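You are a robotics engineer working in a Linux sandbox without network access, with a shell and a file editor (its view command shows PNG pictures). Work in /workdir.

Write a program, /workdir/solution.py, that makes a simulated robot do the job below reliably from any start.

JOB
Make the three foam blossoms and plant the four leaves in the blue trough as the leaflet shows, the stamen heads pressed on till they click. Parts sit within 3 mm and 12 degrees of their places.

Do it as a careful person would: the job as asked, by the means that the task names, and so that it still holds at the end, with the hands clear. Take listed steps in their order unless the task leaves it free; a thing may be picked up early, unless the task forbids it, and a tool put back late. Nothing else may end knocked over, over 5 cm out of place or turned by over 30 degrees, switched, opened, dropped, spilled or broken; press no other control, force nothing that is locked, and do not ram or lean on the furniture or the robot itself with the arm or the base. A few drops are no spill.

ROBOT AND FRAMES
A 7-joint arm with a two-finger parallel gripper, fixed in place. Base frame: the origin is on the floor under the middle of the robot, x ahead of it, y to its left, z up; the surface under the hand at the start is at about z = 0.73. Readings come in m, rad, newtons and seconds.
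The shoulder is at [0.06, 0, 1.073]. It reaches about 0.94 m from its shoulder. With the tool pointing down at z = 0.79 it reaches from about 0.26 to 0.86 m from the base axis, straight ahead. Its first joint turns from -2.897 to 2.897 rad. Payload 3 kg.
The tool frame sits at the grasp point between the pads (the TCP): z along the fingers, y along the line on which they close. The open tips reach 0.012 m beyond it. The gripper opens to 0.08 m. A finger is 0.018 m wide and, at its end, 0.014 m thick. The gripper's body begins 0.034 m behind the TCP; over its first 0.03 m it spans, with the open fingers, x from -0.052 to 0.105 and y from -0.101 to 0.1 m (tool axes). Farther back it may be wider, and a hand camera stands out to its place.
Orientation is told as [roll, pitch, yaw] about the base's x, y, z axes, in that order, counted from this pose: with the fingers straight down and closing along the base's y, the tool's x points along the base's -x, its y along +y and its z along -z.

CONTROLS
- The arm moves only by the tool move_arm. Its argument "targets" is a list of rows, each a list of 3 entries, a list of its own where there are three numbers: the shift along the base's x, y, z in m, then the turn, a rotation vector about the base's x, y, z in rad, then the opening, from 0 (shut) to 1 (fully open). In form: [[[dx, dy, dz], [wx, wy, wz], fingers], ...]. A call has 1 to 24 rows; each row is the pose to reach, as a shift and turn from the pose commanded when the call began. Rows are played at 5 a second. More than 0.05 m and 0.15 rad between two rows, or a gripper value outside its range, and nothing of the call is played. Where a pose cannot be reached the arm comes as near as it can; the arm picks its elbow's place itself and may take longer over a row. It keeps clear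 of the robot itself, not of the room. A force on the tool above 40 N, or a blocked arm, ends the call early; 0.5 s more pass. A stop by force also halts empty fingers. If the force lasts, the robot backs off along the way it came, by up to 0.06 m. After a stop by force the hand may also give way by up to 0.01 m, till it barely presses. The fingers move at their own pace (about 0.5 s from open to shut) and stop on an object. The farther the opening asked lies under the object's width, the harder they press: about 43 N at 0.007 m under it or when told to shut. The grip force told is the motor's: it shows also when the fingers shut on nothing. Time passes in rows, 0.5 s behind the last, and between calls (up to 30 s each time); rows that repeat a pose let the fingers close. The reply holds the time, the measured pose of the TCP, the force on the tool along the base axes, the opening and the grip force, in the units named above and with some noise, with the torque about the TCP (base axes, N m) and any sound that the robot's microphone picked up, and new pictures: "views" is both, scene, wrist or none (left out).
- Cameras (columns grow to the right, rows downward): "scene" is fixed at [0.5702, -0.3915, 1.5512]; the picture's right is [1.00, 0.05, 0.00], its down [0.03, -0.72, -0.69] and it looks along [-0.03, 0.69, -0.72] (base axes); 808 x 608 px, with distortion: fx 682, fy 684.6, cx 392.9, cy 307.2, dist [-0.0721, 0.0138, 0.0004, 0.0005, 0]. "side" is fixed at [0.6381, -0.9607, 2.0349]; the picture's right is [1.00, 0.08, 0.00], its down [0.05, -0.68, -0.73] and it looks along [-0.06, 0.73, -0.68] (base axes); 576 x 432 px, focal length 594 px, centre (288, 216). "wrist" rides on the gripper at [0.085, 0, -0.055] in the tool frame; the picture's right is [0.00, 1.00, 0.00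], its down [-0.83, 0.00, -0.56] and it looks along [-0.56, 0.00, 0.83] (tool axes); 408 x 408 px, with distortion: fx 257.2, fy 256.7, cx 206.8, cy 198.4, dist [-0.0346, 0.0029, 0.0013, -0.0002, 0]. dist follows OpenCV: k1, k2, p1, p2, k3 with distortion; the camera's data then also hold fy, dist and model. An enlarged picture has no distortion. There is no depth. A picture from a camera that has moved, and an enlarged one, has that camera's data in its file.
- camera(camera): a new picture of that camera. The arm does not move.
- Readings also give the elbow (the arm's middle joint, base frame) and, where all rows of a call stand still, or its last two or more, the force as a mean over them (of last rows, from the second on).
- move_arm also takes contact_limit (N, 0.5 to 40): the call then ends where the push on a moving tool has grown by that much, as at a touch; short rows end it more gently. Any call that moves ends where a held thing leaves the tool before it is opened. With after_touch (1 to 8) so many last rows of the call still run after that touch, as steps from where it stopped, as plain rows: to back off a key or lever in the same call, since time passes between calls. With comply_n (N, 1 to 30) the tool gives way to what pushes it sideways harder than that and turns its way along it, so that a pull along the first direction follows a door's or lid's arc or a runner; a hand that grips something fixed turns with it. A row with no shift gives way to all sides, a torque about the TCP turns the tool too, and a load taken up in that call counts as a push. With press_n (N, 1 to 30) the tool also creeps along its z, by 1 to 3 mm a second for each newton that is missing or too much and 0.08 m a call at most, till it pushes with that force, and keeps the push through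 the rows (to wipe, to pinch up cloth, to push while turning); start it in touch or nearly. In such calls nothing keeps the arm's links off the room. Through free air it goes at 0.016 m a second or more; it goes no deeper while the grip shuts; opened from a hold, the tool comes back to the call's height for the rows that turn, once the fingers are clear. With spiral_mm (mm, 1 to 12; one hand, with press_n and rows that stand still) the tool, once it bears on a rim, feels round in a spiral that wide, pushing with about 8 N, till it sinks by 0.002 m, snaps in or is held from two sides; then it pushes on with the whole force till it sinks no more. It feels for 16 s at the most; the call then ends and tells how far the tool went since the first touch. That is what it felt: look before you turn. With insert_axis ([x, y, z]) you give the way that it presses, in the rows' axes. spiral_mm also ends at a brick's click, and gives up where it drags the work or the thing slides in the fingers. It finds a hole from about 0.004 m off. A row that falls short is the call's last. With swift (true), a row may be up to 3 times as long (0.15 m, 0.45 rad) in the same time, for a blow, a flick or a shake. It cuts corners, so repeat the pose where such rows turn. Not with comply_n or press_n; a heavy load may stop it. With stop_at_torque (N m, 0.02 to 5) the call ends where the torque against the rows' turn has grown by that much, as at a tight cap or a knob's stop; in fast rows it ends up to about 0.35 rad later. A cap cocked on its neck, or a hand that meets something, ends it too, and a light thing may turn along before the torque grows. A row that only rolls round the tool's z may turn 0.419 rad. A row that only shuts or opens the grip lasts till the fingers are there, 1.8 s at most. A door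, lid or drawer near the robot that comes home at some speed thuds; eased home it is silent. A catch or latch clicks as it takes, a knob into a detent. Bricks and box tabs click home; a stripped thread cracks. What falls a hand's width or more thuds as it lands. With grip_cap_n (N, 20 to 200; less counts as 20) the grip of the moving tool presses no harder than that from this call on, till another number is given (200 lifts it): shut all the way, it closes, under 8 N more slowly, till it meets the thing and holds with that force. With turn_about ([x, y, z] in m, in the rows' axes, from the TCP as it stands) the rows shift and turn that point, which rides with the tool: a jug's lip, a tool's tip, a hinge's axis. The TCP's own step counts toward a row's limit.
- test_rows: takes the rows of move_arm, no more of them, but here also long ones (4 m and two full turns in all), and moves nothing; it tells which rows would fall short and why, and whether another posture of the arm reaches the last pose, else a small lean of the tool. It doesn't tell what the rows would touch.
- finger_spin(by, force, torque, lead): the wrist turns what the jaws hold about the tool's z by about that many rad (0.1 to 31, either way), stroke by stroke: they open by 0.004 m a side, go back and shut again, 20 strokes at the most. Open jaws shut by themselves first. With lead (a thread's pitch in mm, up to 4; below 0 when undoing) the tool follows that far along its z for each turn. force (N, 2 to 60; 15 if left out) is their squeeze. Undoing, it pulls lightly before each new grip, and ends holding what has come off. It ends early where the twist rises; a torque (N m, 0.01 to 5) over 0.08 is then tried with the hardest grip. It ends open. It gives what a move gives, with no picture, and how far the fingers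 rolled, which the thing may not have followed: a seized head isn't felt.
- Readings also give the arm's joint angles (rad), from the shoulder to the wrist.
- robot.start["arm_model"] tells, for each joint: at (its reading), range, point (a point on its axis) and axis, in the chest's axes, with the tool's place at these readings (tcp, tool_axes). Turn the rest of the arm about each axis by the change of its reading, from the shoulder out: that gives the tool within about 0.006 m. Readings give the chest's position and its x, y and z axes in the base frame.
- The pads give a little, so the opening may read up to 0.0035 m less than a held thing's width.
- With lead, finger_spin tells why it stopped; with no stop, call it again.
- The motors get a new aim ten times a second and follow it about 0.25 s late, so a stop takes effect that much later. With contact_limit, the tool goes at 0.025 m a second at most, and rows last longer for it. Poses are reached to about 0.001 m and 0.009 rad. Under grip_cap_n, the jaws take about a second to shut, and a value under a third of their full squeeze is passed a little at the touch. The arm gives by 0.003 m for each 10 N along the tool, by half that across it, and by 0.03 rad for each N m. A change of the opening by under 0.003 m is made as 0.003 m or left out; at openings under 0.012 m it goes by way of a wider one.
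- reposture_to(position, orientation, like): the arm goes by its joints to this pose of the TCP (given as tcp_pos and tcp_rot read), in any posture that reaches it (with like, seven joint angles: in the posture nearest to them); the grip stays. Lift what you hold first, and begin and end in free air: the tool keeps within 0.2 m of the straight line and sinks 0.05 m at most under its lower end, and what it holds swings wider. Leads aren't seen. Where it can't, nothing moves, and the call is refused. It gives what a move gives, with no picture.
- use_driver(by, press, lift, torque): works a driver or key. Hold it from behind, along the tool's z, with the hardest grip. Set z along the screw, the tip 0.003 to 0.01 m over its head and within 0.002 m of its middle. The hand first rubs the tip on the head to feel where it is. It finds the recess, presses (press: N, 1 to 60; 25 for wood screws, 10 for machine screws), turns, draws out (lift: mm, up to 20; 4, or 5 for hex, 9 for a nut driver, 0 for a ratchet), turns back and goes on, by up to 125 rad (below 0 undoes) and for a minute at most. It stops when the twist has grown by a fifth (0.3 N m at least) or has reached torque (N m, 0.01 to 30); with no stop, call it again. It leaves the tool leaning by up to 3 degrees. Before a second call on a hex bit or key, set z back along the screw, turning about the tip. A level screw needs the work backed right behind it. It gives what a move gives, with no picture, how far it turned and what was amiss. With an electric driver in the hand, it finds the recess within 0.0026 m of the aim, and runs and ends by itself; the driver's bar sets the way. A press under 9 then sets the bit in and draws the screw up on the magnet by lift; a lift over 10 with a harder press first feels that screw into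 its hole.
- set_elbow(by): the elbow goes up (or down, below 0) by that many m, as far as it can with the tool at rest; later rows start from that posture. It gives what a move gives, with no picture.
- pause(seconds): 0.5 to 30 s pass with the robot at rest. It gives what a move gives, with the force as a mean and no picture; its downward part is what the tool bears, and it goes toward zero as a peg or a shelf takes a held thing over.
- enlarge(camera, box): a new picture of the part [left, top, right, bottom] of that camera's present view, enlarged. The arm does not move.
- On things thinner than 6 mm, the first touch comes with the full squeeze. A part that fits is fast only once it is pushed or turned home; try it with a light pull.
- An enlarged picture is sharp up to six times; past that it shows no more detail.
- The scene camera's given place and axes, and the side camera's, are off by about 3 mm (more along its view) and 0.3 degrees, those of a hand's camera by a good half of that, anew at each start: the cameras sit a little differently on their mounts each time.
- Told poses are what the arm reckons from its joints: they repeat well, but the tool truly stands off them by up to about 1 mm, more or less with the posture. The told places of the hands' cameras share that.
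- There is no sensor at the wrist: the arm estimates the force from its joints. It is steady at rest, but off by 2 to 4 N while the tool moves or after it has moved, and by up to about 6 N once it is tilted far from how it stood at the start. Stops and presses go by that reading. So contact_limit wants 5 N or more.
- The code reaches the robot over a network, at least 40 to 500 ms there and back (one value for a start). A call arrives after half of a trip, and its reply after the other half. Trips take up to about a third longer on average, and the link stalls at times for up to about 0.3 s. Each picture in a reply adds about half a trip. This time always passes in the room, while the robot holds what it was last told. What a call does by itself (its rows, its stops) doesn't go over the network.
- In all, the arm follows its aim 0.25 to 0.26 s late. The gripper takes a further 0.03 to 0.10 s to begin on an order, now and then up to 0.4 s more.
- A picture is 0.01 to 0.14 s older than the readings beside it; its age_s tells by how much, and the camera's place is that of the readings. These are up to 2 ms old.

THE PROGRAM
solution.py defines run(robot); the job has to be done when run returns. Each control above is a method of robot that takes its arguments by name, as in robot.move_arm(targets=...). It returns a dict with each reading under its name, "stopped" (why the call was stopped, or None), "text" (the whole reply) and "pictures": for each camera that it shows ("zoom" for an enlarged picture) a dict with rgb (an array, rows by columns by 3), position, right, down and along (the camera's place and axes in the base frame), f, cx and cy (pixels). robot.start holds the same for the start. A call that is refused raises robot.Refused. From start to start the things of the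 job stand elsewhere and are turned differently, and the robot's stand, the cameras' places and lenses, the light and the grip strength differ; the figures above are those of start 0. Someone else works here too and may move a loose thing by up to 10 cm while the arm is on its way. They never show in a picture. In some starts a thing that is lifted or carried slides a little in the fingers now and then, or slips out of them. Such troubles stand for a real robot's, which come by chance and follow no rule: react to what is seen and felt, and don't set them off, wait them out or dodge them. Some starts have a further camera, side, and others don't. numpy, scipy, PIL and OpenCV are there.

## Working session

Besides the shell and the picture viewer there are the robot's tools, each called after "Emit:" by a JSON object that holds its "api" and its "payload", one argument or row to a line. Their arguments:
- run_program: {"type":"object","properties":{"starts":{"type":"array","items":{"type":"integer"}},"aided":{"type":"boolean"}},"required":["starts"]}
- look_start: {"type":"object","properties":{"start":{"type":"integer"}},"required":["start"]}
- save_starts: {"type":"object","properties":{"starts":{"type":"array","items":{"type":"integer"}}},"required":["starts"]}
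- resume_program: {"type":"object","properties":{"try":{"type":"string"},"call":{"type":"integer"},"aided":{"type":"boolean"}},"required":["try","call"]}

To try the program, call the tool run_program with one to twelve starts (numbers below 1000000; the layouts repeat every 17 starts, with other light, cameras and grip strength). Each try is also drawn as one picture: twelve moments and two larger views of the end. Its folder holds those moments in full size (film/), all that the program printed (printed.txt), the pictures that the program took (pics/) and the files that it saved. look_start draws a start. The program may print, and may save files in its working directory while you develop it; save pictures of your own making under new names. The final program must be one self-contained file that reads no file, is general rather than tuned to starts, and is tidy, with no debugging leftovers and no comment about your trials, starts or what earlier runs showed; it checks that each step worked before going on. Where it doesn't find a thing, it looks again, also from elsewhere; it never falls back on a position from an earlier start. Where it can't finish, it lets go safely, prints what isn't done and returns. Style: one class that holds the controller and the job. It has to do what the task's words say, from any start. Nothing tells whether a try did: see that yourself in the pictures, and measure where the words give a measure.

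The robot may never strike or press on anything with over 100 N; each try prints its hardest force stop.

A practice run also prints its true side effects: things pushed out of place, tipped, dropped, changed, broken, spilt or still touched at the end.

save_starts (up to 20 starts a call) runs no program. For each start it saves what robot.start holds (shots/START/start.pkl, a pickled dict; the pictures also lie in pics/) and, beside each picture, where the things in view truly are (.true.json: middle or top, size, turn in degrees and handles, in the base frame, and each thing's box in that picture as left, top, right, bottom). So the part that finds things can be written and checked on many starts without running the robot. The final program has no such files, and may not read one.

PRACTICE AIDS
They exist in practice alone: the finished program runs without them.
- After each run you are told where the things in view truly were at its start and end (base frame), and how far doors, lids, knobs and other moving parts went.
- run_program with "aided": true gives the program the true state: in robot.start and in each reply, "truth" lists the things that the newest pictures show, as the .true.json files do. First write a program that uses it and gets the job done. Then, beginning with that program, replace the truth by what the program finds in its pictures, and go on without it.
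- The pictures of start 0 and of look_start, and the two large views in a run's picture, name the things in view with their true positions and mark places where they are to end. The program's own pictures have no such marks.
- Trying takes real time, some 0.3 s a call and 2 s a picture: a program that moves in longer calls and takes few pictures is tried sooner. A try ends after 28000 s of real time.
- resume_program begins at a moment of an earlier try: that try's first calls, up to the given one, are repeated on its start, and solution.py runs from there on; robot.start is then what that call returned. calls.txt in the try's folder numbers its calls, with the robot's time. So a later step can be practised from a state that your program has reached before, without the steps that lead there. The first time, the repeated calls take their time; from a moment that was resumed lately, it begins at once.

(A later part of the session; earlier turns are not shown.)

Emit:
{"api": "run_program", "payload": {
  "starts": [117,118,119,120,121,122,123,124,125,126,127,128]
}}

```text
start 117: the program ran to its end; ended at 2250 s after 1625 calls; force stops 0; side effects: none; picture: runs/062_start117/film.png
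truly, at the start (base frame, m): calyx middle [0.018, 0.606, 0.742], turned 171.0 degrees; large petal layer middle [-0.185, 0.478, 0.742], turned -163.0 degrees; medium petal layer middle [-0.162, 0.387, 0.738], turned 57.0 degrees; small petal layer middle [0.101, 0.488, 0.744], turned 59.0 degrees; calyx middle [0.008, 0.552, 0.742], turned 25.0 degrees; large petal layer middle [-0.209, 0.605, 0.739], turned -167.0 degrees; medium petal layer middle [0.047, 0.383, 0.737], turned -39.0 degrees; small petal layer middle [0.192, 0.489, 0.744], turned 47.0 degrees; calyx middle [0.126, 0.688, 0.742], turned -11.0 degrees; large petal layer middle [-0.189, 0.693, 0.742], turned 70.0 degrees; medium petal layer middle [-0.084, 0.714, 0.743], turned -106.0 degrees; small petal layer middle [0.27, 0.505, 0.744], turned 6.0 degrees; leaf pick middle [0.577, 0.434, 0.751], turned 71.0 degrees; leaf pick middle [0.502, 0.401, 0.746], turned 29.0 degrees; leaf pick middle [0.417, 0.658, 0.745], turned 40.0 degrees; leaf pick middle [0.574, 0.655, 0.751], turned 20.0 degrees
truly, at the end (base frame, m): calyx middle [0.219, 0.616, 0.83], turned 144.0 degrees; large petal layer middle [0.219, 0.617, 0.842], turned 146.0 degrees; medium petal layer middle [0.126, 0.616, 0.832], turned -35.0 degrees; small petal layer middle [0.125, 0.617, 0.84], turned 73.0 degrees; calyx middle [0.317, 0.616, 0.812], turned -1.0 degrees; large petal layer middle [0.314, 0.617, 0.824], turned 136.0 degrees; medium petal layer middle [0.221, 0.615, 0.85], turned -106.0 degrees; small petal layer middle [0.316, 0.616, 0.84], turned -1.0 degrees; calyx middle [0.126, 0.615, 0.812], turned -71.0 degrees; large petal layer middle [0.126, 0.617, 0.824], turned 72.0 degrees; medium petal layer middle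 [0.315, 0.615, 0.832], turned -106.0 degrees; small petal layer middle [0.221, 0.617, 0.858], turned 0.0 degrees; leaf pick middle [0.074, 0.549, 0.779], turned -145.0 degrees; leaf pick middle [0.272, 0.539, 0.779], turned -75.0 degrees; leaf pick middle [0.366, 0.549, 0.779], turned -37.0 degrees; leaf pick middle [0.169, 0.539, 0.779], turned -105.0 degrees
planted 19

start 118: the program ran to its end; ended at 1861 s after 1310 calls; force stops 0; side effects: none; picture: runs/062_start118/film.png
truly, at the start (base frame, m): calyx middle [0.349, 0.468, 0.742], turned 81.0 degrees; large petal layer middle [0.2, 0.485, 0.742], turned 137.0 degrees; medium petal layer middle [0.326, 0.686, 0.743], turned -30.0 degrees; small petal layer middle [0.334, 0.355, 0.744], turned -161.0 degrees; calyx middle [0.401, 0.53, 0.742], turned 2.0 degrees; large petal layer middle [0.137, 0.53, 0.742], turned 140.0 degrees; medium petal layer middle [0.138, 0.417, 0.739], turned 89.0 degrees; small petal layer middle [0.416, 0.261, 0.744], turned 88.0 degrees; calyx middle [0.636, 0.335, 0.742], turned 102.0 degrees; large petal layer middle [0.171, 0.652, 0.736], turned 23.0 degrees; medium petal layer middle [0.405, 0.644, 0.738], turned -154.0 degrees; small petal layer middle [0.482, 0.217, 0.744], turned -94.0 degrees; leaf pick middle [0.544, 0.092, 0.743], turned 152.0 degrees; leaf pick middle [0.644, -0.044, 0.745], turned 163.0 degrees; leaf pick middle [0.676, 0.224, 0.743], turned 144.0 degrees; leaf pick middle [0.789, 0.198, 0.751], turned -11.0 degrees
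truly, at the end (base frame, m): calyx middle [0.52, 0.351, 0.83], turned 27.0 degrees; large petal layer middle [0.451, 0.418, 0.824], turned 102.0 degrees; medium petal layer middle [0.519, 0.349, 0.85], turned -78.0 degrees; small petal layer middle [0.451, 0.416, 0.84], turned 172.0 degrees; calyx middle [0.588, 0.282, 0.812], turned -42.0 degrees; large petal layer middle [0.519, 0.351, 0.842], turned 100.0 degrees; medium petal layer middle [0.589, 0.283, 0.832], turned -7.0 degrees; small petal layer middle [0.519, 0.351, 0.858], turned 101.0 degrees; calyx middle [0.45, 0.416, 0.812], turned 172.0 degrees; large petal layer middle [0.588, 0.283, 0.824], turned -44.0 degrees; medium petal layer middle [0.45, 0.415, 0.832], turned -152.0 degrees; small petal layer middle [0.586, 0.282, 0.84], turned -118.0 degrees; leaf pick middle [0.503, 0.259, 0.779], turned -119.0 degrees; leaf pick middle [0.368, 0.404, 0.779], turned 173.0 degrees; leaf pick middle [0.577, 0.2, 0.779], turned -79.0 degrees; leaf pick middle [0.428, 0.331, 0.779], turned -149.0 degrees
planted 19

start 119: the program ran to its end; ended at 2027 s after 1547 calls; force stops 0; side effects: none; picture: runs/062_start119/film.png
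truly, at the start (base frame, m): calyx middle [0.358, 0.471, 0.742], turned -120.0 degrees; large petal layer middle [0.419, 0.75, 0.742], turned -120.0 degrees; medium petal layer middle [0.287, 0.539, 0.743], turned 120.0 degrees; small petal layer middle [0.478, 0.445, 0.744], turned -141.0 degrees; calyx middle [0.43, 0.472, 0.742], turned 124.0 degrees; large petal layer middle [0.295, 0.694, 0.742], turned 26.0 degrees; medium petal layer middle [0.392, 0.619, 0.743], turned -11.0 degrees; small petal layer middle [0.52, 0.397, 0.744], turned 140.0 degrees; calyx middle [0.583, 0.597, 0.742], turned 15.0 degrees; large petal layer middle [0.332, 0.806, 0.736], turned -136.0 degrees; medium petal layer middle [0.459, 0.667, 0.743], turned -138.0 degrees; small petal layer middle [0.585, 0.33, 0.744], turned 55.0 degrees; leaf pick middle [0.596, 0.127, 0.744], turned -65.0 degrees; leaf pick middle [0.783, 0.033, 0.745], turned 45.0 degrees; leaf pick middle [0.636, 0.105, 0.749], turned -119.0 degrees; leaf pick middle [0.838, 0.341, 0.751], turned 64.0 degrees
truly, at the end (base frame, m): calyx middle [0.693, 0.39, 0.812], turned 173.0 degrees; large petal layer middle [0.56, 0.523, 0.824], turned -115.0 degrees; medium petal layer middle [0.695, 0.391, 0.832], turned 62.0 degrees; small petal layer middle [0.56, 0.524, 0.84], turned -114.0 degrees; calyx middle [0.627, 0.458, 0.83], turned 97.0 degrees; large petal layer middle [0.628, 0.456, 0.842], turned -46.0 degrees; medium petal layer middle [0.629, 0.457, 0.85], turned -8.0 degrees; small petal layer middle [0.693, 0.39, 0.84], turned 173.0 degrees; calyx middle [0.561, 0.524, 0.812], turned -43.0 degrees; large petal layer middle [0.693, 0.39, 0.824], turned 171.0 degrees; medium petal layer middle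 [0.56, 0.524, 0.832], turned -150.0 degrees; small petal layer middle [0.627, 0.458, 0.858], turned 98.0 degrees; leaf pick middle [0.477, 0.514, 0.779], turned 169.0 degrees; leaf pick middle [0.611, 0.366, 0.779], turned -118.0 degrees; leaf pick middle [0.682, 0.306, 0.779], turned -81.0 degrees; leaf pick middle [0.537, 0.439, 0.779], turned -150.0 degrees
planted 19

start 120: the program ran to its end; ended at 1726 s after 1334 calls; force stops 0; side effects: none; picture: runs/062_start120/film.png
truly, at the start (base frame, m): calyx middle [0.326, 0.41, 0.742], turned 12.0 degrees; large petal layer middle [0.19, 0.544, 0.742], turned -45.0 degrees; medium petal layer middle [0.24, 0.477, 0.743], turned -63.0 degrees; small petal layer middle [0.367, 0.335, 0.744], turned 9.0 degrees; calyx middle [0.424, 0.537, 0.742], turned -71.0 degrees; large petal layer middle [0.174, 0.669, 0.736], turned 41.0 degrees; medium petal layer middle [0.321, 0.549, 0.743], turned -11.0 degrees; small petal layer middle [0.432, 0.289, 0.744], turned -2.0 degrees; calyx middle [0.649, 0.378, 0.742], turned -117.0 degrees; large petal layer middle [0.263, 0.754, 0.736], turned 100.0 degrees; medium petal layer middle [0.418, 0.654, 0.743], turned -35.0 degrees; small petal layer middle [0.512, 0.24, 0.744], turned -44.0 degrees; leaf pick middle [0.697, 0.246, 0.744], turned -74.0 degrees; leaf pick middle [0.741, -0.04, 0.745], turned 78.0 degrees; leaf pick middle [0.614, 0.02, 0.748], turned 43.0 degrees; leaf pick middle [0.861, 0.256, 0.751], turned 141.0 degrees
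truly, at the end (base frame, m): calyx middle [0.625, 0.318, 0.812], turned -45.0 degrees; large petal layer middle [0.488, 0.452, 0.824], turned -115.0 degrees; medium petal layer middle [0.624, 0.319, 0.832], turned -81.0 degrees; small petal layer middle [0.49, 0.454, 0.84], turned 26.0 degrees; calyx middle [0.555, 0.385, 0.83], turned -117.0 degrees; large petal layer middle [0.625, 0.319, 0.824], turned -44.0 degrees; medium petal layer middle [0.491, 0.453, 0.832], turned -6.0 degrees; small petal layer middle [0.624, 0.318, 0.84], turned -44.0 degrees; calyx middle [0.49, 0.452, 0.812], turned -46.0 degrees; large petal layer middle [0.557, 0.388, 0.842], turned 28.0 degrees; medium petal layer middle [0.557, 0.386, 0.85], turned -81.0 degrees; small petal layer middle [0.556, 0.386, 0.858], turned -45.0 degrees; leaf pick middle [0.612, 0.236, 0.779], turned -79.0 degrees; leaf pick middle [0.406, 0.441, 0.779], turned 173.0 degrees; leaf pick middle [0.538, 0.296, 0.779], turned -120.0 degrees; leaf pick middle [0.465, 0.369, 0.779], turned -150.0 degrees
planted 19

start 121: the program ran to its end; ended at 1282 s after 856 calls; force stops 0; side effects: none; picture: runs/062_start121/film.png
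truly, at the start (base frame, m): calyx middle [0.141, 0.491, 0.742], turned -98.0 degrees; large petal layer middle [-0.016, 0.648, 0.742], turned -25.0 degrees; medium petal layer middle [0.02, 0.553, 0.743], turned 109.0 degrees; small petal layer middle [0.191, 0.459, 0.744], turned -27.0 degrees; calyx middle [0.425, 0.583, 0.742], turned 131.0 degrees; large petal layer middle [0.039, 0.77, 0.738], turned -48.0 degrees; medium petal layer middle [0.222, 0.721, 0.743], turned 74.0 degrees; small petal layer middle [0.255, 0.395, 0.744], turned -2.0 degrees; calyx middle [0.361, 0.595, 0.742], turned 29.0 degrees; large petal layer middle [0.102, 0.836, 0.737], turned -132.0 degrees; medium petal layer middle [0.249, 0.803, 0.737], turned 50.0 degrees; small petal layer middle [0.317, 0.36, 0.744], turned 47.0 degrees; leaf pick middle [0.514, 0.292, 0.751], turned 64.0 degrees; leaf pick middle [0.712, 0.247, 0.746], turned -9.0 degrees; leaf pick middle [0.654, 0.338, 0.751], turned 5.0 degrees; leaf pick middle [0.622, 0.41, 0.749], turned -132.0 degrees
truly, at the end (base frame, m): calyx middle [0.445, 0.425, 0.812], turned 173.0 degrees; large petal layer middle [0.313, 0.558, 0.824], turned -44.0 degrees; medium petal layer middle [0.02, 0.553, 0.743], turned 109.0 degrees; small petal layer middle [0.191, 0.459, 0.744], turned -27.0 degrees; calyx middle [0.379, 0.493, 0.83], turned 95.0 degrees; large petal layer middle [0.039, 0.77, 0.738], turned -48.0 degrees; medium petal layer middle [0.222, 0.721, 0.743], turned 74.0 degrees; small petal layer middle [0.255, 0.395, 0.744], turned -2.0 degrees; calyx middle [0.313, 0.56, 0.812], turned 28.0 degrees; large petal layer middle [0.102, 0.836, 0.737], turned -132.0 degrees; medium petal layer middle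 [0.249, 0.803, 0.737], turned 50.0 degrees; small petal layer middle [0.317, 0.36, 0.744], turned 47.0 degrees; leaf pick middle [0.229, 0.547, 0.779], turned 172.0 degrees; leaf pick middle [0.288, 0.475, 0.779], turned -151.0 degrees; leaf pick middle [0.434, 0.342, 0.779], turned -83.0 degrees; leaf pick middle [0.362, 0.401, 0.779], turned -120.0 degrees
GAVE UP no large petal layer was found
planted 8

start 122: the program ran to its end; ended at 2248 s after 1341 calls; force stops 0; side effects: none; picture: runs/062_start122/film.png
truly, at the start (base frame, m): calyx middle [0.325, 0.45, 0.742], turned -123.0 degrees; large petal layer middle [0.148, 0.638, 0.736], turned 51.0 degrees; medium petal layer middle [0.228, 0.445, 0.743], turned -137.0 degrees; small petal layer middle [0.515, 0.521, 0.744], turned -143.0 degrees; calyx middle [0.442, 0.553, 0.742], turned 165.0 degrees; large petal layer middle [0.257, 0.612, 0.742], turned -20.0 degrees; medium petal layer middle [0.346, 0.547, 0.743], turned 48.0 degrees; small petal layer middle [0.46, 0.267, 0.744], turned -176.0 degrees; calyx middle [0.311, 0.388, 0.742], turned -47.0 degrees; large petal layer middle [0.235, 0.718, 0.736], turned 91.0 degrees; medium petal layer middle [0.408, 0.677, 0.743], turned 14.0 degrees; small petal layer middle [0.524, 0.237, 0.744], turned 131.0 degrees; leaf pick middle [0.621, 0.006, 0.735], turned 168.0 degrees; leaf pick middle [0.836, 0.295, 0.745], turned 157.0 degrees; leaf pick middle [0.686, 0.232, 0.743], turned 163.0 degrees; leaf pick middle [0.752, 0.265, 0.758], turned -45.0 degrees
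truly, at the end (base frame, m): calyx middle [0.554, 0.386, 0.83], turned 172.0 degrees; large petal layer middle [0.557, 0.387, 0.842], turned 28.0 degrees; medium petal layer middle [0.555, 0.386, 0.85], turned -151.0 degrees; small petal layer middle [0.622, 0.319, 0.84], turned 170.0 degrees; calyx middle [0.488, 0.453, 0.812], turned 172.0 degrees; large petal layer middle [0.625, 0.319, 0.824], turned -44.0 degrees; medium petal layer middle [0.489, 0.454, 0.832], turned 63.0 degrees; small petal layer middle [0.487, 0.453, 0.84], turned 172.0 degrees; calyx middle [0.623, 0.317, 0.812], turned -119.0 degrees; large petal layer middle [0.49, 0.454, 0.824], turned 28.0 degrees; medium petal layer middle [0.625, 0.319, 0.832], turned -8.0 degrees; small petal layer middle [0.556, 0.387, 0.858], turned 98.0 degrees; leaf pick middle [0.406, 0.443, 0.779], turned 167.0 degrees; leaf pick middle [0.465, 0.368, 0.779], turned -150.0 degrees; leaf pick middle [0.614, 0.236, 0.779], turned -77.0 degrees; leaf pick middle [0.539, 0.295, 0.779], turned -120.0 degrees
planted 19

start 123: the program ran to its end; ended at 1823 s after 1541 calls; force stops 0; side effects: none; picture: runs/062_start123/film.png
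truly, at the start (base frame, m): calyx middle [0.536, 0.509, 0.742], turned -86.0 degrees; large petal layer middle [0.223, 0.542, 0.742], turned 21.0 degrees; medium petal layer middle [0.247, 0.382, 0.739], turned 69.0 degrees; small petal layer middle [0.482, 0.55, 0.744], turned 62.0 degrees; calyx middle [0.433, 0.489, 0.742], turned 127.0 degrees; large petal layer middle [0.282, 0.602, 0.742], turned -53.0 degrees; medium petal layer middle [0.303, 0.457, 0.743], turned 166.0 degrees; small petal layer middle [0.52, 0.262, 0.744], turned 134.0 degrees; calyx middle [0.575, 0.467, 0.742], turned -169.0 degrees; large petal layer middle [0.374, 0.658, 0.742], turned -86.0 degrees; medium petal layer middle [0.368, 0.526, 0.743], turned 53.0 degrees; small petal layer middle [0.554, 0.19, 0.744], turned -159.0 degrees; leaf pick middle [0.614, 0.013, 0.752], turned -34.0 degrees; leaf pick middle [0.649, -0.035, 0.744], turned -138.0 degrees; leaf pick middle [0.832, 0.145, 0.751], turned -25.0 degrees; leaf pick middle [0.848, 0.261, 0.745], turned -49.0 degrees
truly, at the end (base frame, m): calyx middle [0.591, 0.35, 0.83], turned -116.0 degrees; large petal layer middle [0.66, 0.283, 0.824], turned -44.0 degrees; medium petal layer middle [0.66, 0.283, 0.832], turned -8.0 degrees; small petal layer middle [0.525, 0.419, 0.84], turned 27.0 degrees; calyx middle [0.658, 0.285, 0.812], turned 100.0 degrees; large petal layer middle [0.591, 0.349, 0.842], turned -116.0 degrees; medium petal layer middle [0.591, 0.352, 0.85], turned 138.0 degrees; small petal layer middle [0.59, 0.351, 0.858], turned 171.0 degrees; calyx middle [0.522, 0.418, 0.812], turned 171.0 degrees; large petal layer middle [0.524, 0.417, 0.824], turned -116.0 degrees; medium petal layer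 middle [0.525, 0.42, 0.832], turned 65.0 degrees; small petal layer middle [0.657, 0.284, 0.84], turned 171.0 degrees; leaf pick middle [0.5, 0.333, 0.779], turned -150.0 degrees; leaf pick middle [0.441, 0.407, 0.779], turned 170.0 degrees; leaf pick middle [0.646, 0.2, 0.779], turned -83.0 degrees; leaf pick middle [0.574, 0.26, 0.779], turned -119.0 degrees
planted 19

start 124: the program ran to its end; ended at 1824 s after 1415 calls; force stops 0; side effects: none; picture: runs/062_start124/film.png
truly, at the start (base frame, m): calyx middle [0.203, 0.447, 0.742], turned 129.0 degrees; large petal layer middle [0.029, 0.647, 0.736], turned -130.0 degrees; medium petal layer middle [0.163, 0.511, 0.743], turned 158.0 degrees; small petal layer middle [0.536, 0.457, 0.744], turned -2.0 degrees; calyx middle [0.26, 0.424, 0.742], turned -160.0 degrees; large petal layer middle [0.217, 0.754, 0.742], turned -59.0 degrees; medium petal layer middle [0.215, 0.584, 0.743], turned -11.0 degrees; small petal layer middle [0.309, 0.356, 0.744], turned 113.0 degrees; calyx middle [0.275, 0.526, 0.742], turned -23.0 degrees; large petal layer middle [0.081, 0.717, 0.736], turned 119.0 degrees; medium petal layer middle [0.282, 0.652, 0.743], turned 14.0 degrees; small petal layer middle [0.386, 0.278, 0.744], turned -30.0 degrees; leaf pick middle [0.579, 0.006, 0.733], turned -118.0 degrees; leaf pick middle [0.531, 0.043, 0.754], turned -17.0 degrees; leaf pick middle [0.771, 0.253, 0.751], turned 19.0 degrees; leaf pick middle [0.76, 0.149, 0.745], turned 179.0 degrees
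truly, at the end (base frame, m): calyx middle [0.449, 0.423, 0.83], turned 99.0 degrees; large petal layer middle [0.516, 0.355, 0.824], turned 172.0 degrees; medium petal layer middle [0.516, 0.355, 0.832], turned 136.0 degrees; small petal layer middle [0.518, 0.354, 0.84], turned -44.0 degrees; calyx middle [0.381, 0.489, 0.812], turned 172.0 degrees; large petal layer middle [0.382, 0.488, 0.824], turned -116.0 degrees; medium petal layer middle [0.451, 0.422, 0.85], turned -10.0 degrees; small petal layer middle [0.382, 0.49, 0.84], turned 96.0 degrees; calyx middle [0.518, 0.353, 0.812], turned -44.0 degrees; large petal layer middle [0.45, 0.423, 0.842], turned 100.0 degrees; medium petal layer middle [0.384, 0.489, 0.832], turned -8.0 degrees; small petal layer middle [0.451, 0.421, 0.858], turned -46.0 degrees; leaf pick middle [0.359, 0.404, 0.779], turned -150.0 degrees; leaf pick middle [0.506, 0.271, 0.779], turned -78.0 degrees; leaf pick middle [0.432, 0.331, 0.779], turned -120.0 degrees; leaf pick middle [0.299, 0.478, 0.779], turned 171.0 degrees
planted 19

start 125: the program ran to its end; ended at 2027 s after 1572 calls; force stops 0; side effects: none; picture: runs/062_start125/film.png
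truly, at the start (base frame, m): calyx middle [0.692, 0.428, 0.742], turned 99.0 degrees; large petal layer middle [0.261, 0.544, 0.742], turned -45.0 degrees; medium petal layer middle [0.404, 0.484, 0.743], turned -136.0 degrees; small petal layer middle [0.446, 0.408, 0.744], turned 121.0 degrees; calyx middle [0.48, 0.506, 0.742], turned 112.0 degrees; large petal layer middle [0.295, 0.621, 0.742], turned 20.0 degrees; medium petal layer middle [0.211, 0.474, 0.737], turned -130.0 degrees; small petal layer middle [0.522, 0.29, 0.744], turned 87.0 degrees; calyx middle [0.559, 0.54, 0.742], turned -118.0 degrees; large petal layer middle [0.408, 0.695, 0.742], turned -162.0 degrees; medium petal layer middle [0.435, 0.575, 0.743], turned 63.0 degrees; small petal layer middle [0.566, 0.226, 0.744], turned 23.0 degrees; leaf pick middle [0.603, 0.134, 0.751], turned -152.0 degrees; leaf pick middle [0.735, -0.037, 0.745], turned 16.0 degrees; leaf pick middle [0.83, 0.29, 0.751], turned -128.0 degrees; leaf pick middle [0.879, 0.276, 0.746], turned -105.0 degrees
truly, at the end (base frame, m): calyx middle [0.561, 0.455, 0.812], turned 30.0 degrees; large petal layer middle [0.626, 0.385, 0.842], turned -116.0 degrees; medium petal layer middle [0.558, 0.453, 0.832], turned -153.0 degrees; small petal layer middle [0.559, 0.454, 0.84], turned 97.0 degrees; calyx middle [0.694, 0.32, 0.812], turned 99.0 degrees; large petal layer middle [0.695, 0.318, 0.824], turned -45.0 degrees; medium petal layer middle [0.693, 0.32, 0.832], turned 136.0 degrees; small petal layer middle [0.626, 0.387, 0.858], turned 103.0 degrees; calyx middle [0.626, 0.385, 0.83], turned -115.0 degrees; large petal layer middle [0.558, 0.454, 0.824], turned 170.0 degrees; medium petal layer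 middle [0.627, 0.388, 0.85], turned 64.0 degrees; small petal layer middle [0.694, 0.32, 0.84], turned 27.0 degrees; leaf pick middle [0.682, 0.236, 0.779], turned -82.0 degrees; leaf pick middle [0.535, 0.37, 0.779], turned -152.0 degrees; leaf pick middle [0.476, 0.441, 0.779], turned 173.0 degrees; leaf pick middle [0.609, 0.295, 0.779], turned -119.0 degrees
planted 19

start 126: the program ran to its end; ended at 2262 s after 1650 calls; force stops 0; side effects: none; picture: runs/062_start126/film.png
truly, at the start (base frame, m): calyx middle [0.366, 0.493, 0.742], turned -31.0 degrees; large petal layer middle [0.211, 0.775, 0.736], turned -78.0 degrees; medium petal layer middle [0.334, 0.385, 0.743], turned -9.0 degrees; small petal layer middle [0.586, 0.535, 0.744], turned -71.0 degrees; calyx middle [0.395, 0.599, 0.742], turned 114.0 degrees; large petal layer middle [0.198, 0.646, 0.742], turned -61.0 degrees; medium petal layer middle [0.25, 0.436, 0.737], turned 61.0 degrees; small petal layer middle [0.432, 0.36, 0.744], turned -2.0 degrees; calyx middle [0.456, 0.653, 0.742], turned -154.0 degrees; large petal layer middle [0.293, 0.623, 0.742], turned -61.0 degrees; medium petal layer middle [0.388, 0.687, 0.743], turned 14.0 degrees; small petal layer middle [0.495, 0.297, 0.744], turned 23.0 degrees; leaf pick middle [0.529, 0.128, 0.724], turned -101.0 degrees; leaf pick middle [0.621, 0.279, 0.748], turned -106.0 degrees; leaf pick middle [0.828, 0.29, 0.751], turned 83.0 degrees; leaf pick middle [0.775, 0.354, 0.739], turned -25.0 degrees
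truly, at the end (base frame, m): calyx middle [0.557, 0.455, 0.83], turned -47.0 degrees; large petal layer middle [0.211, 0.775, 0.736], turned -78.0 degrees; medium petal layer middle [0.334, 0.385, 0.743], turned -9.0 degrees; small petal layer middle [0.264, 0.545, 0.744], turned -57.0 degrees; calyx middle [0.489, 0.526, 0.812], turned 101.0 degrees; large petal layer middle [0.198, 0.646, 0.742], turned -61.0 degrees; medium petal layer middle [0.25, 0.436, 0.737], turned 62.0 degrees; small petal layer middle [0.432, 0.36, 0.744], turned -2.0 degrees; calyx middle [0.746, 0.238, 0.742], turned 68.0 degrees; large petal layer middle [0.293, 0.623, 0.742], turned -61.0 degrees; medium petal layer middle [0.388, 0.687, 0.743], turned 14.0 degrees; small petal layer middle [0.495, 0.297, 0.744], turned 23.0 degrees; leaf pick middle [0.465, 0.439, 0.779], turned -150.0 degrees; leaf pick middle [0.612, 0.306, 0.779], turned -80.0 degrees; leaf pick middle [0.406, 0.513, 0.779], turned 172.0 degrees; leaf pick middle [0.538, 0.366, 0.779], turned -120.0 degrees
GAVE UP the calyx of blossom 3 could not be put in place
planted 6

start 127: the program ran to its end; ended at 1659 s after 1412 calls; force stops 0; side effects: none; picture: runs/062_start127/film.png
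truly, at the start (base frame, m): calyx middle [0.413, 0.521, 0.742], turned -43.0 degrees; large petal layer middle [0.139, 0.629, 0.736], turned 160.0 degrees; medium petal layer middle [0.227, 0.391, 0.738], turned 37.0 degrees; small petal layer middle [0.338, 0.378, 0.744], turned -28.0 degrees; calyx middle [0.372, 0.477, 0.742], turned -160.0 degrees; large petal layer middle [0.213, 0.571, 0.742], turned 77.0 degrees; medium petal layer middle [0.321, 0.549, 0.743], turned -11.0 degrees; small petal layer middle [0.437, 0.323, 0.744], turned 0.0 degrees; calyx middle [0.479, 0.579, 0.742], turned -9.0 degrees; large petal layer middle [0.311, 0.741, 0.741], turned -27.0 degrees; medium petal layer middle [0.388, 0.616, 0.743], turned 14.0 degrees; small petal layer middle [0.51, 0.225, 0.744], turned 151.0 degrees; leaf pick middle [0.764, -0.045, 0.745], turned 20.0 degrees; leaf pick middle [0.796, 0.264, 0.735], turned -118.0 degrees; leaf pick middle [0.647, 0.036, 0.751], turned -31.0 degrees; leaf pick middle [0.851, 0.195, 0.751], turned 15.0 degrees
truly, at the end (base frame, m): calyx middle [0.491, 0.452, 0.812], turned -45.0 degrees; large petal layer middle [0.623, 0.32, 0.824], turned 101.0 degrees; medium petal layer middle [0.625, 0.319, 0.832], turned -8.0 degrees; small petal layer middle [0.49, 0.453, 0.84], turned -44.0 degrees; calyx middle [0.555, 0.386, 0.83], turned 171.0 degrees; large petal layer middle [0.49, 0.454, 0.824], turned 28.0 degrees; medium petal layer middle [0.557, 0.385, 0.85], turned -82.0 degrees; small petal layer middle [0.556, 0.385, 0.858], turned -118.0 degrees; calyx middle [0.625, 0.319, 0.812], turned 28.0 degrees; large petal layer middle [0.557, 0.386, 0.842], turned -44.0 degrees; medium petal layer middle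 [0.49, 0.453, 0.832], turned -8.0 degrees; small petal layer middle [0.623, 0.32, 0.84], turned 98.0 degrees; leaf pick middle [0.406, 0.443, 0.779], turned 169.0 degrees; leaf pick middle [0.538, 0.295, 0.779], turned -120.0 degrees; leaf pick middle [0.613, 0.236, 0.779], turned -80.0 degrees; leaf pick middle [0.465, 0.369, 0.779], turned -150.0 degrees
planted 19

start 128: the program ran to its end; ended at 2136 s after 1522 calls; force stops 0; side effects: none; picture: runs/062_start128/film.png
truly, at the start (base frame, m): calyx middle [0.383, 0.616, 0.742], turned 66.0 degrees; large petal layer middle [0.084, 0.58, 0.742], turned -45.0 degrees; medium petal layer middle [0.075, 0.475, 0.738], turned 39.0 degrees; small petal layer middle [0.41, 0.553, 0.744], turned 65.0 degrees; calyx middle [0.233, 0.429, 0.742], turned -154.0 degrees; large petal layer middle [0.018, 0.653, 0.736], turned 73.0 degrees; medium petal layer middle [0.215, 0.584, 0.743], turned -11.0 degrees; small petal layer middle [0.335, 0.355, 0.744], turned 41.0 degrees; calyx middle [0.534, 0.466, 0.742], turned -69.0 degrees; large petal layer middle [0.199, 0.754, 0.742], turned -61.0 degrees; medium petal layer middle [0.333, 0.7, 0.741], turned -118.0 degrees; small petal layer middle [0.389, 0.261, 0.744], turned 23.0 degrees; leaf pick middle [0.438, 0.15, 0.751], turned 179.0 degrees; leaf pick middle [0.696, 0.261, 0.751], turned -117.0 degrees; leaf pick middle [0.787, 0.197, 0.749], turned 40.0 degrees; leaf pick middle [0.7, 0.318, 0.746], turned -93.0 degrees
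truly, at the end (base frame, m): calyx middle [0.451, 0.422, 0.83], turned 27.0 degrees; large petal layer middle [0.382, 0.487, 0.824], turned -116.0 degrees; medium petal layer middle [0.518, 0.354, 0.832], turned -8.0 degrees; small petal layer middle [0.518, 0.355, 0.84], turned 28.0 degrees; large petal layer middle [0.518, 0.355, 0.824], turned 27.0 degrees; medium petal layer middle [0.384, 0.488, 0.832], turned -8.0 degrees; small petal layer middle [0.383, 0.488, 0.84], turned -45.0 degrees; calyx middle [0.382, 0.487, 0.812], turned -115.0 degrees; large petal layer middle [0.449, 0.42, 0.842], turned -117.0 degrees; medium petal layer middle [0.449, 0.421, 0.85], turned -153.0 degrees; small petal layer middle [0.451, 0.422, 0.858], turned 27.0 degrees; leaf pick middle [0.432, 0.331, 0.779], turned -119.0 degrees; leaf pick middle [0.507, 0.271, 0.779], turned -78.0 degrees; leaf pick middle [0.299, 0.476, 0.779], turned 174.0 degrees; leaf pick middle [0.359, 0.404, 0.779], turned -150.0 degrees; stamen head middle [0.383, 0.489, 0.852], turned 118.0 degrees
planted 19
```

```bash
cd /workdir && sh ev.sh 062_start121 062_start126; cat seg.sh
```

```text
062_start121 V le4#93:R^r,Ss,Hh= le3#215:Ss,Hh= le2#302:Ss,Hh= le1#383:Ssms,Hh=.... + ca2#539:Rh=0.2/0/4 +..0.1/1/4. la1#634:Hhmhmh= la2#700:VV GAVE UP no lar END 8 #856 t12
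062_start126 V le4#98:R^[can't be made ou],Ss,Hh= le3#222:Rs,Hs,Hhmhmh= le2#364:Ss,Hh= le1#452:Rr,Ssms,(bad 1.4 a4.5/99)Hh=.... Noe#623:Rr + + ca3#734:Hhmhmhmhmhmhmh[can't be made ou],Rr,Rr,Rr,Rr,Rr,R[is not in the fi],Rr,Rr,R[is not in the fi],Rr,Rr,Rr,Rr,Rr,Rr,Rr,Rr,R[is not in the fi],R[is not in the fi],Rr,Rr GAVE UP the ca END 6 #1650 t2
# seg.sh RUN fromcall nlines
awk -v n=$2 '{ if (!on && $1=="==" && match($0,/#[0-9]+/) && substr($0,RSTART+1,RLENGTH-1)+0>=n) on=1; if (on) print }' runs/$1/log.txt | grep -v '^ look\|^  hover\|^  recovered' | sed -e 's/ cpu[0-9]* real[0-9]*//; s/  */ /g; s/\[ /[/g; s/stopped in row//; s/; the commanded.*//; s/the force on the tool changed by as much as was asked/touch/; s/ t[0-9]* tcp\[[^]]*\]//; s/ sq-*0.00//' | head -${3:-40} | cut -c1-170
```

```bash
cd /workdir && tail -60 runs/062_start121/log.txt | cut -c1-220
```

```text
  lower True #578 t882 tcp[-4.6 18.3 64. ] ln0 w28.2 g1.6 F[-1.1  1.4  0.4]
  slack [0.  0.1 0.1] fit0.96
  SITS d0.2 a0.3/4.3 xyz[ 0.2 22.1 48.1] yaw-4.3 tilt0.3 fit0.90 n6 sq0.00 d076
== calyx of blossom 3 cpu130 real970 #584 t886 tcp[-4.5 18.1 98.9] ln0 w38.0 g0.0 F[ 0.9 -1.1 -0.8]
 plan 0.4s xyz[-169.2 -145.8  -40. ] yaw19.7 tilt0.0 -> home xyz[95.  22.  31.5] yaw-72.0 tilt0.0 c0.1 G [ 0.3 -1.  15.2] th0 ln0 w33
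  grip #596 t906 tcp[-168.4 -146.8  -25.2] ln0 w30.4 g2.1 F[ 1.9 -0.2  0.9]
  held moved1.0 [-1.   0.6 14.4] xyz[-169.  -146.1    4.9] yaw20.8 tilt0.4 fit0.71 n35 sq0.00 d077 #600 t911 tcp[-168.  -146.4   19.3] ln0 w30.4 g1.5 F[ 1.8 -1.1 -0.2]
  held moved1.9 [-1.  -0.6 14.4] xyz[95.1 20.9 79.1] yaw-75.0 tilt1.8 fit0.71 n35 sq0.00 d078 #605 t920 tcp[93.7 20.9 94. ] ln0 w30.4 g2.2 F[ 0.9  0.2 -0.3]
  slack [ 0.1 -0.  -0.1] fit0.99
  hover home xyz[95.1 22.  31.4] yaw-72.0 tilt0.0
  held moved0.6 [-0.9 -0.6 14.3] xyz[95.  21.7 65.5] yaw-73.5 tilt1.4 fit0.67 n35 sq0.00 d079 #609 t926 tcp[94.2 21.2 79.6] ln2 w30.4 g1.8 F[-0.8 -0.6 -2.1]
  lower True #610 t931 tcp[93.9 21.9 46.2] ln2 w30.4 g1.2 F[ 0.1 -1.7 -0.2]
  slack [0.  0.1 0. ] fit0.97
  SITS d0.5 a0.2/1.9 xyz[94.8 22.5 29.9] yaw1.9 tilt0.2 fit0.90 n6 sq0.00 d080
 review calyx of blossom 1 #616
  slack [-0.1 -0.   0. ] fit0.97
  SITS d0.1 a0.5/1.3 xyz[-95.   22.   29.9] yaw1.3 tilt0.5 fit0.93 n6 sq0.00 d081
 review calyx of blossom 2 #622
  slack [-0.1  0.   0.2] fit0.94
  SITS d0.1 a0.7/4.2 xyz[ 0.1 22.  48. ] yaw-4.2 tilt0.7 fit0.91 n6 sq0.00 d082
 review calyx of blossom 3 #628
  slack [-0.   0.1  0. ] fit0.97
  SITS d0.4 a0.3/2.1 xyz[94.8 22.4 29.9] yaw2.1 tilt0.3 fit0.92 n6 sq0.00 d083
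== large petal layer of blossom 1 cpu140 real1044 #634 t955 tcp[117.7  34.6  92.4] ln17 w44.2 g0.0 F[ 2.  -0.3 -0.2]
 look2 1.6s [-390. -148.  -33.] large[-390 -148] ['d084', 'd085']
 plan 0.5s xyz[-391.1 -148.2  -40.2] yaw20.2 tilt0.4 -> home xyz[-95.   22.   44.9] yaw0.0 tilt0.0 c0.1 G [ 0.  0. 16.] th0 ln0 w56
  grip #649 t980 tcp[-391.8 -148.4  -24.3] ln0 w47.6 g2.9 F[ 2.8 -0.7  0.7]
  held moved2.6 [-2.2 -1.2 17.2] xyz[-389.8 -146.9    3.2] yaw19.2 tilt1.7 fit0.83 n1 sq0.11 d086 #653 t984 tcp[-391.2 -148.5   20.3] ln0 w47.6 g2.4 F[ 2.5 -0.8 -1.9]
  held moved0.1 [-2.2 -1.2 17.3] xyz[-94.7  21.3  79. ] yaw-0.2 tilt0.2 fit0.83 n1 sq0.12 d087 #658 t991 tcp[-96.6  20.3  96.3] ln1 w47.6 g2.6 F[ 2.3  0.6 -0.8]
  slack [ 0.  -0.2  0. ] fit0.97
  hover home xyz[-95.   21.8  44.9] yaw0.0 tilt0.0
  held moved2.1 [-3.1 -1.1 17.3] xyz[-94.7  23.1  65.3] yaw0.3 tilt5.7 fit0.86 n1 sq0.12 d088 #665 t998 tcp[-96.4  21.3  82.7] ln2 w47.6 g2.6 F[2.1 0.  0.6]
  held moved2.6 [-4.2 -1.3 16.6] xyz[-94.2  23.2  62.3] yaw-1.5 tilt10.9 fit0.81 n1 sq0.12 d089 #667 t1000 tcp[-97.2  20.7  79.3] ln2 w47.6 g2.5 F[1.8 1.3 0.8]
  held moved0.5 [-4.3 -1.2 16.7] xyz[-93.2  23.5  80.1] yaw-0.5 tilt11.7 fit0.85 n1 sq0.12 d090 #669 t1002 tcp[-96.4  20.8  97. ] ln1 w47.6 g2.5 F[ 0.9  0.8 -1.2]
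  lower False #669 t1002 tcp[-96.4  20.8  97. ] ln1 w47.6 g2.5 F[ 0.9  0.8 -1.2]
  held moved0.1 [-4.4 -1.2 16.7] xyz[-95.3  22.2  79.2] yaw0.2 tilt0.4 fit0.81 n1 sq0.12 d091 #674 t1008 tcp[-96.5  22.1  96.4] ln13 w47.6 g2.7 F[ 1.4 -0.8 -0.2]
  slack [-0.   0.2 -0. ] fit0.97
  hover home xyz[-95.6  21.4  44.9] yaw0.0 tilt0.0
  held moved3.7 [-6.  -1.4 15.6] xyz[-94.6  22.2  66.6] yaw-1.1 tilt8.4 fit0.79 n35 sq0.11 d092 #681 t1016 tcp[-97.1  20.8  82.9] ln13 w47.6 g2.0 F[ 2.2  0.6 -0.1]
  held moved0.1 [-5.9 -1.4 15.6] xyz[-94.1  23.1  80.2] yaw-0.5 tilt8.0 fit0.79 n1 sq0.12 d093 #683 t1021 tcp[-96.7  22.4  96.6] ln13 w47.6 g2.5 F[ 1.2 -0.8  0.3]
  lower False #683 t1021 tcp[-96.7  22.4  96.6] ln13 w47.6 g2.5 F[ 1.2 -0.8  0.3]
  held moved0.2 [-5.9 -1.4 15.5] xyz[-95.   22.3  78.3] yaw-0.0 tilt0.5 fit0.79 n1 sq0.12 d094 #688 t1026 tcp[-95.5  22.6  95. ] ln20 w47.6 g2.4 F[ 0.4  0.4 -0.2]
  slack [-0.  -0.  -0.1] fit0.97
  hover home xyz[-94.6  23.   44.8] yaw0.0 tilt0.0
  held moved0.2 [-6.  -1.4 15.6] xyz[-94.8  23.   66.2] yaw-0.3 tilt0.2 fit0.80 n1 sq0.12 d095 #695 t1034 tcp[-95.9  23.4  82.7] ln21 w47.6 g2.4 F[ 0.9 -1.1  0.8]
  lower True #696 t1036 tcp[-95.5  22.9  61.7] ln20 w47.6 g2.4 F[ 1.1 -1.  -0.9]
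  slack [0.  0.1 0. ] fit0.98
  SITS d0.5 a0.6/0.9 xyz[-94.8  21.6  41.8] yaw0.9 tilt0.6 fit0.82 n6 sq0.00 d096
== large petal layer of blossom 2 cpu149 real1136 #700 t1040 tcp[-87.3  32.5  95. ] ln20 w69.6 g0.1 F[ 0.4 -0.4 -0.6]
survey {'calyx': 0, 'leaf': 0, 'large': 0, 'medium': 3, 'head': 3, 'small': 3} clues 2
 look2 4.1s [-95.  22.  30.] head?[-97  23] head?[ 6 -7] ['d108', 'd109']
 look2 4.6s [ 0. 22. 48.] head?[ 2 21] ['d110', 'd111']
 look2 4.4s [95. 22. 30.] head?[95 22] ['d112', 'd113']
survey {'calyx': 0, 'leaf': 0, 'large': 0, 'medium': 3, 'head': 3, 'small': 3} clues 3
 look2 3.5s [-95.  22.  30.] head?[-98  23] head?[  8 -12] ['d125', 'd126']
 look2 3.8s [ 0. 22. 48.] head?[ 1 23] ['d127', 'd128']
 look2 4.2s [95. 22. 30.] head?[95 24] ['d129', 'd130']
 look2 0.5s [431. 231. -32.]  ['d131', 'd132']
GAVE UP no large petal layer was found
END 8 #856 t1282 tcp[   0.3 -159.7  220.3] ln0 w69.6 g0.1 F[ 0.7 -0.7 -1.6]
```

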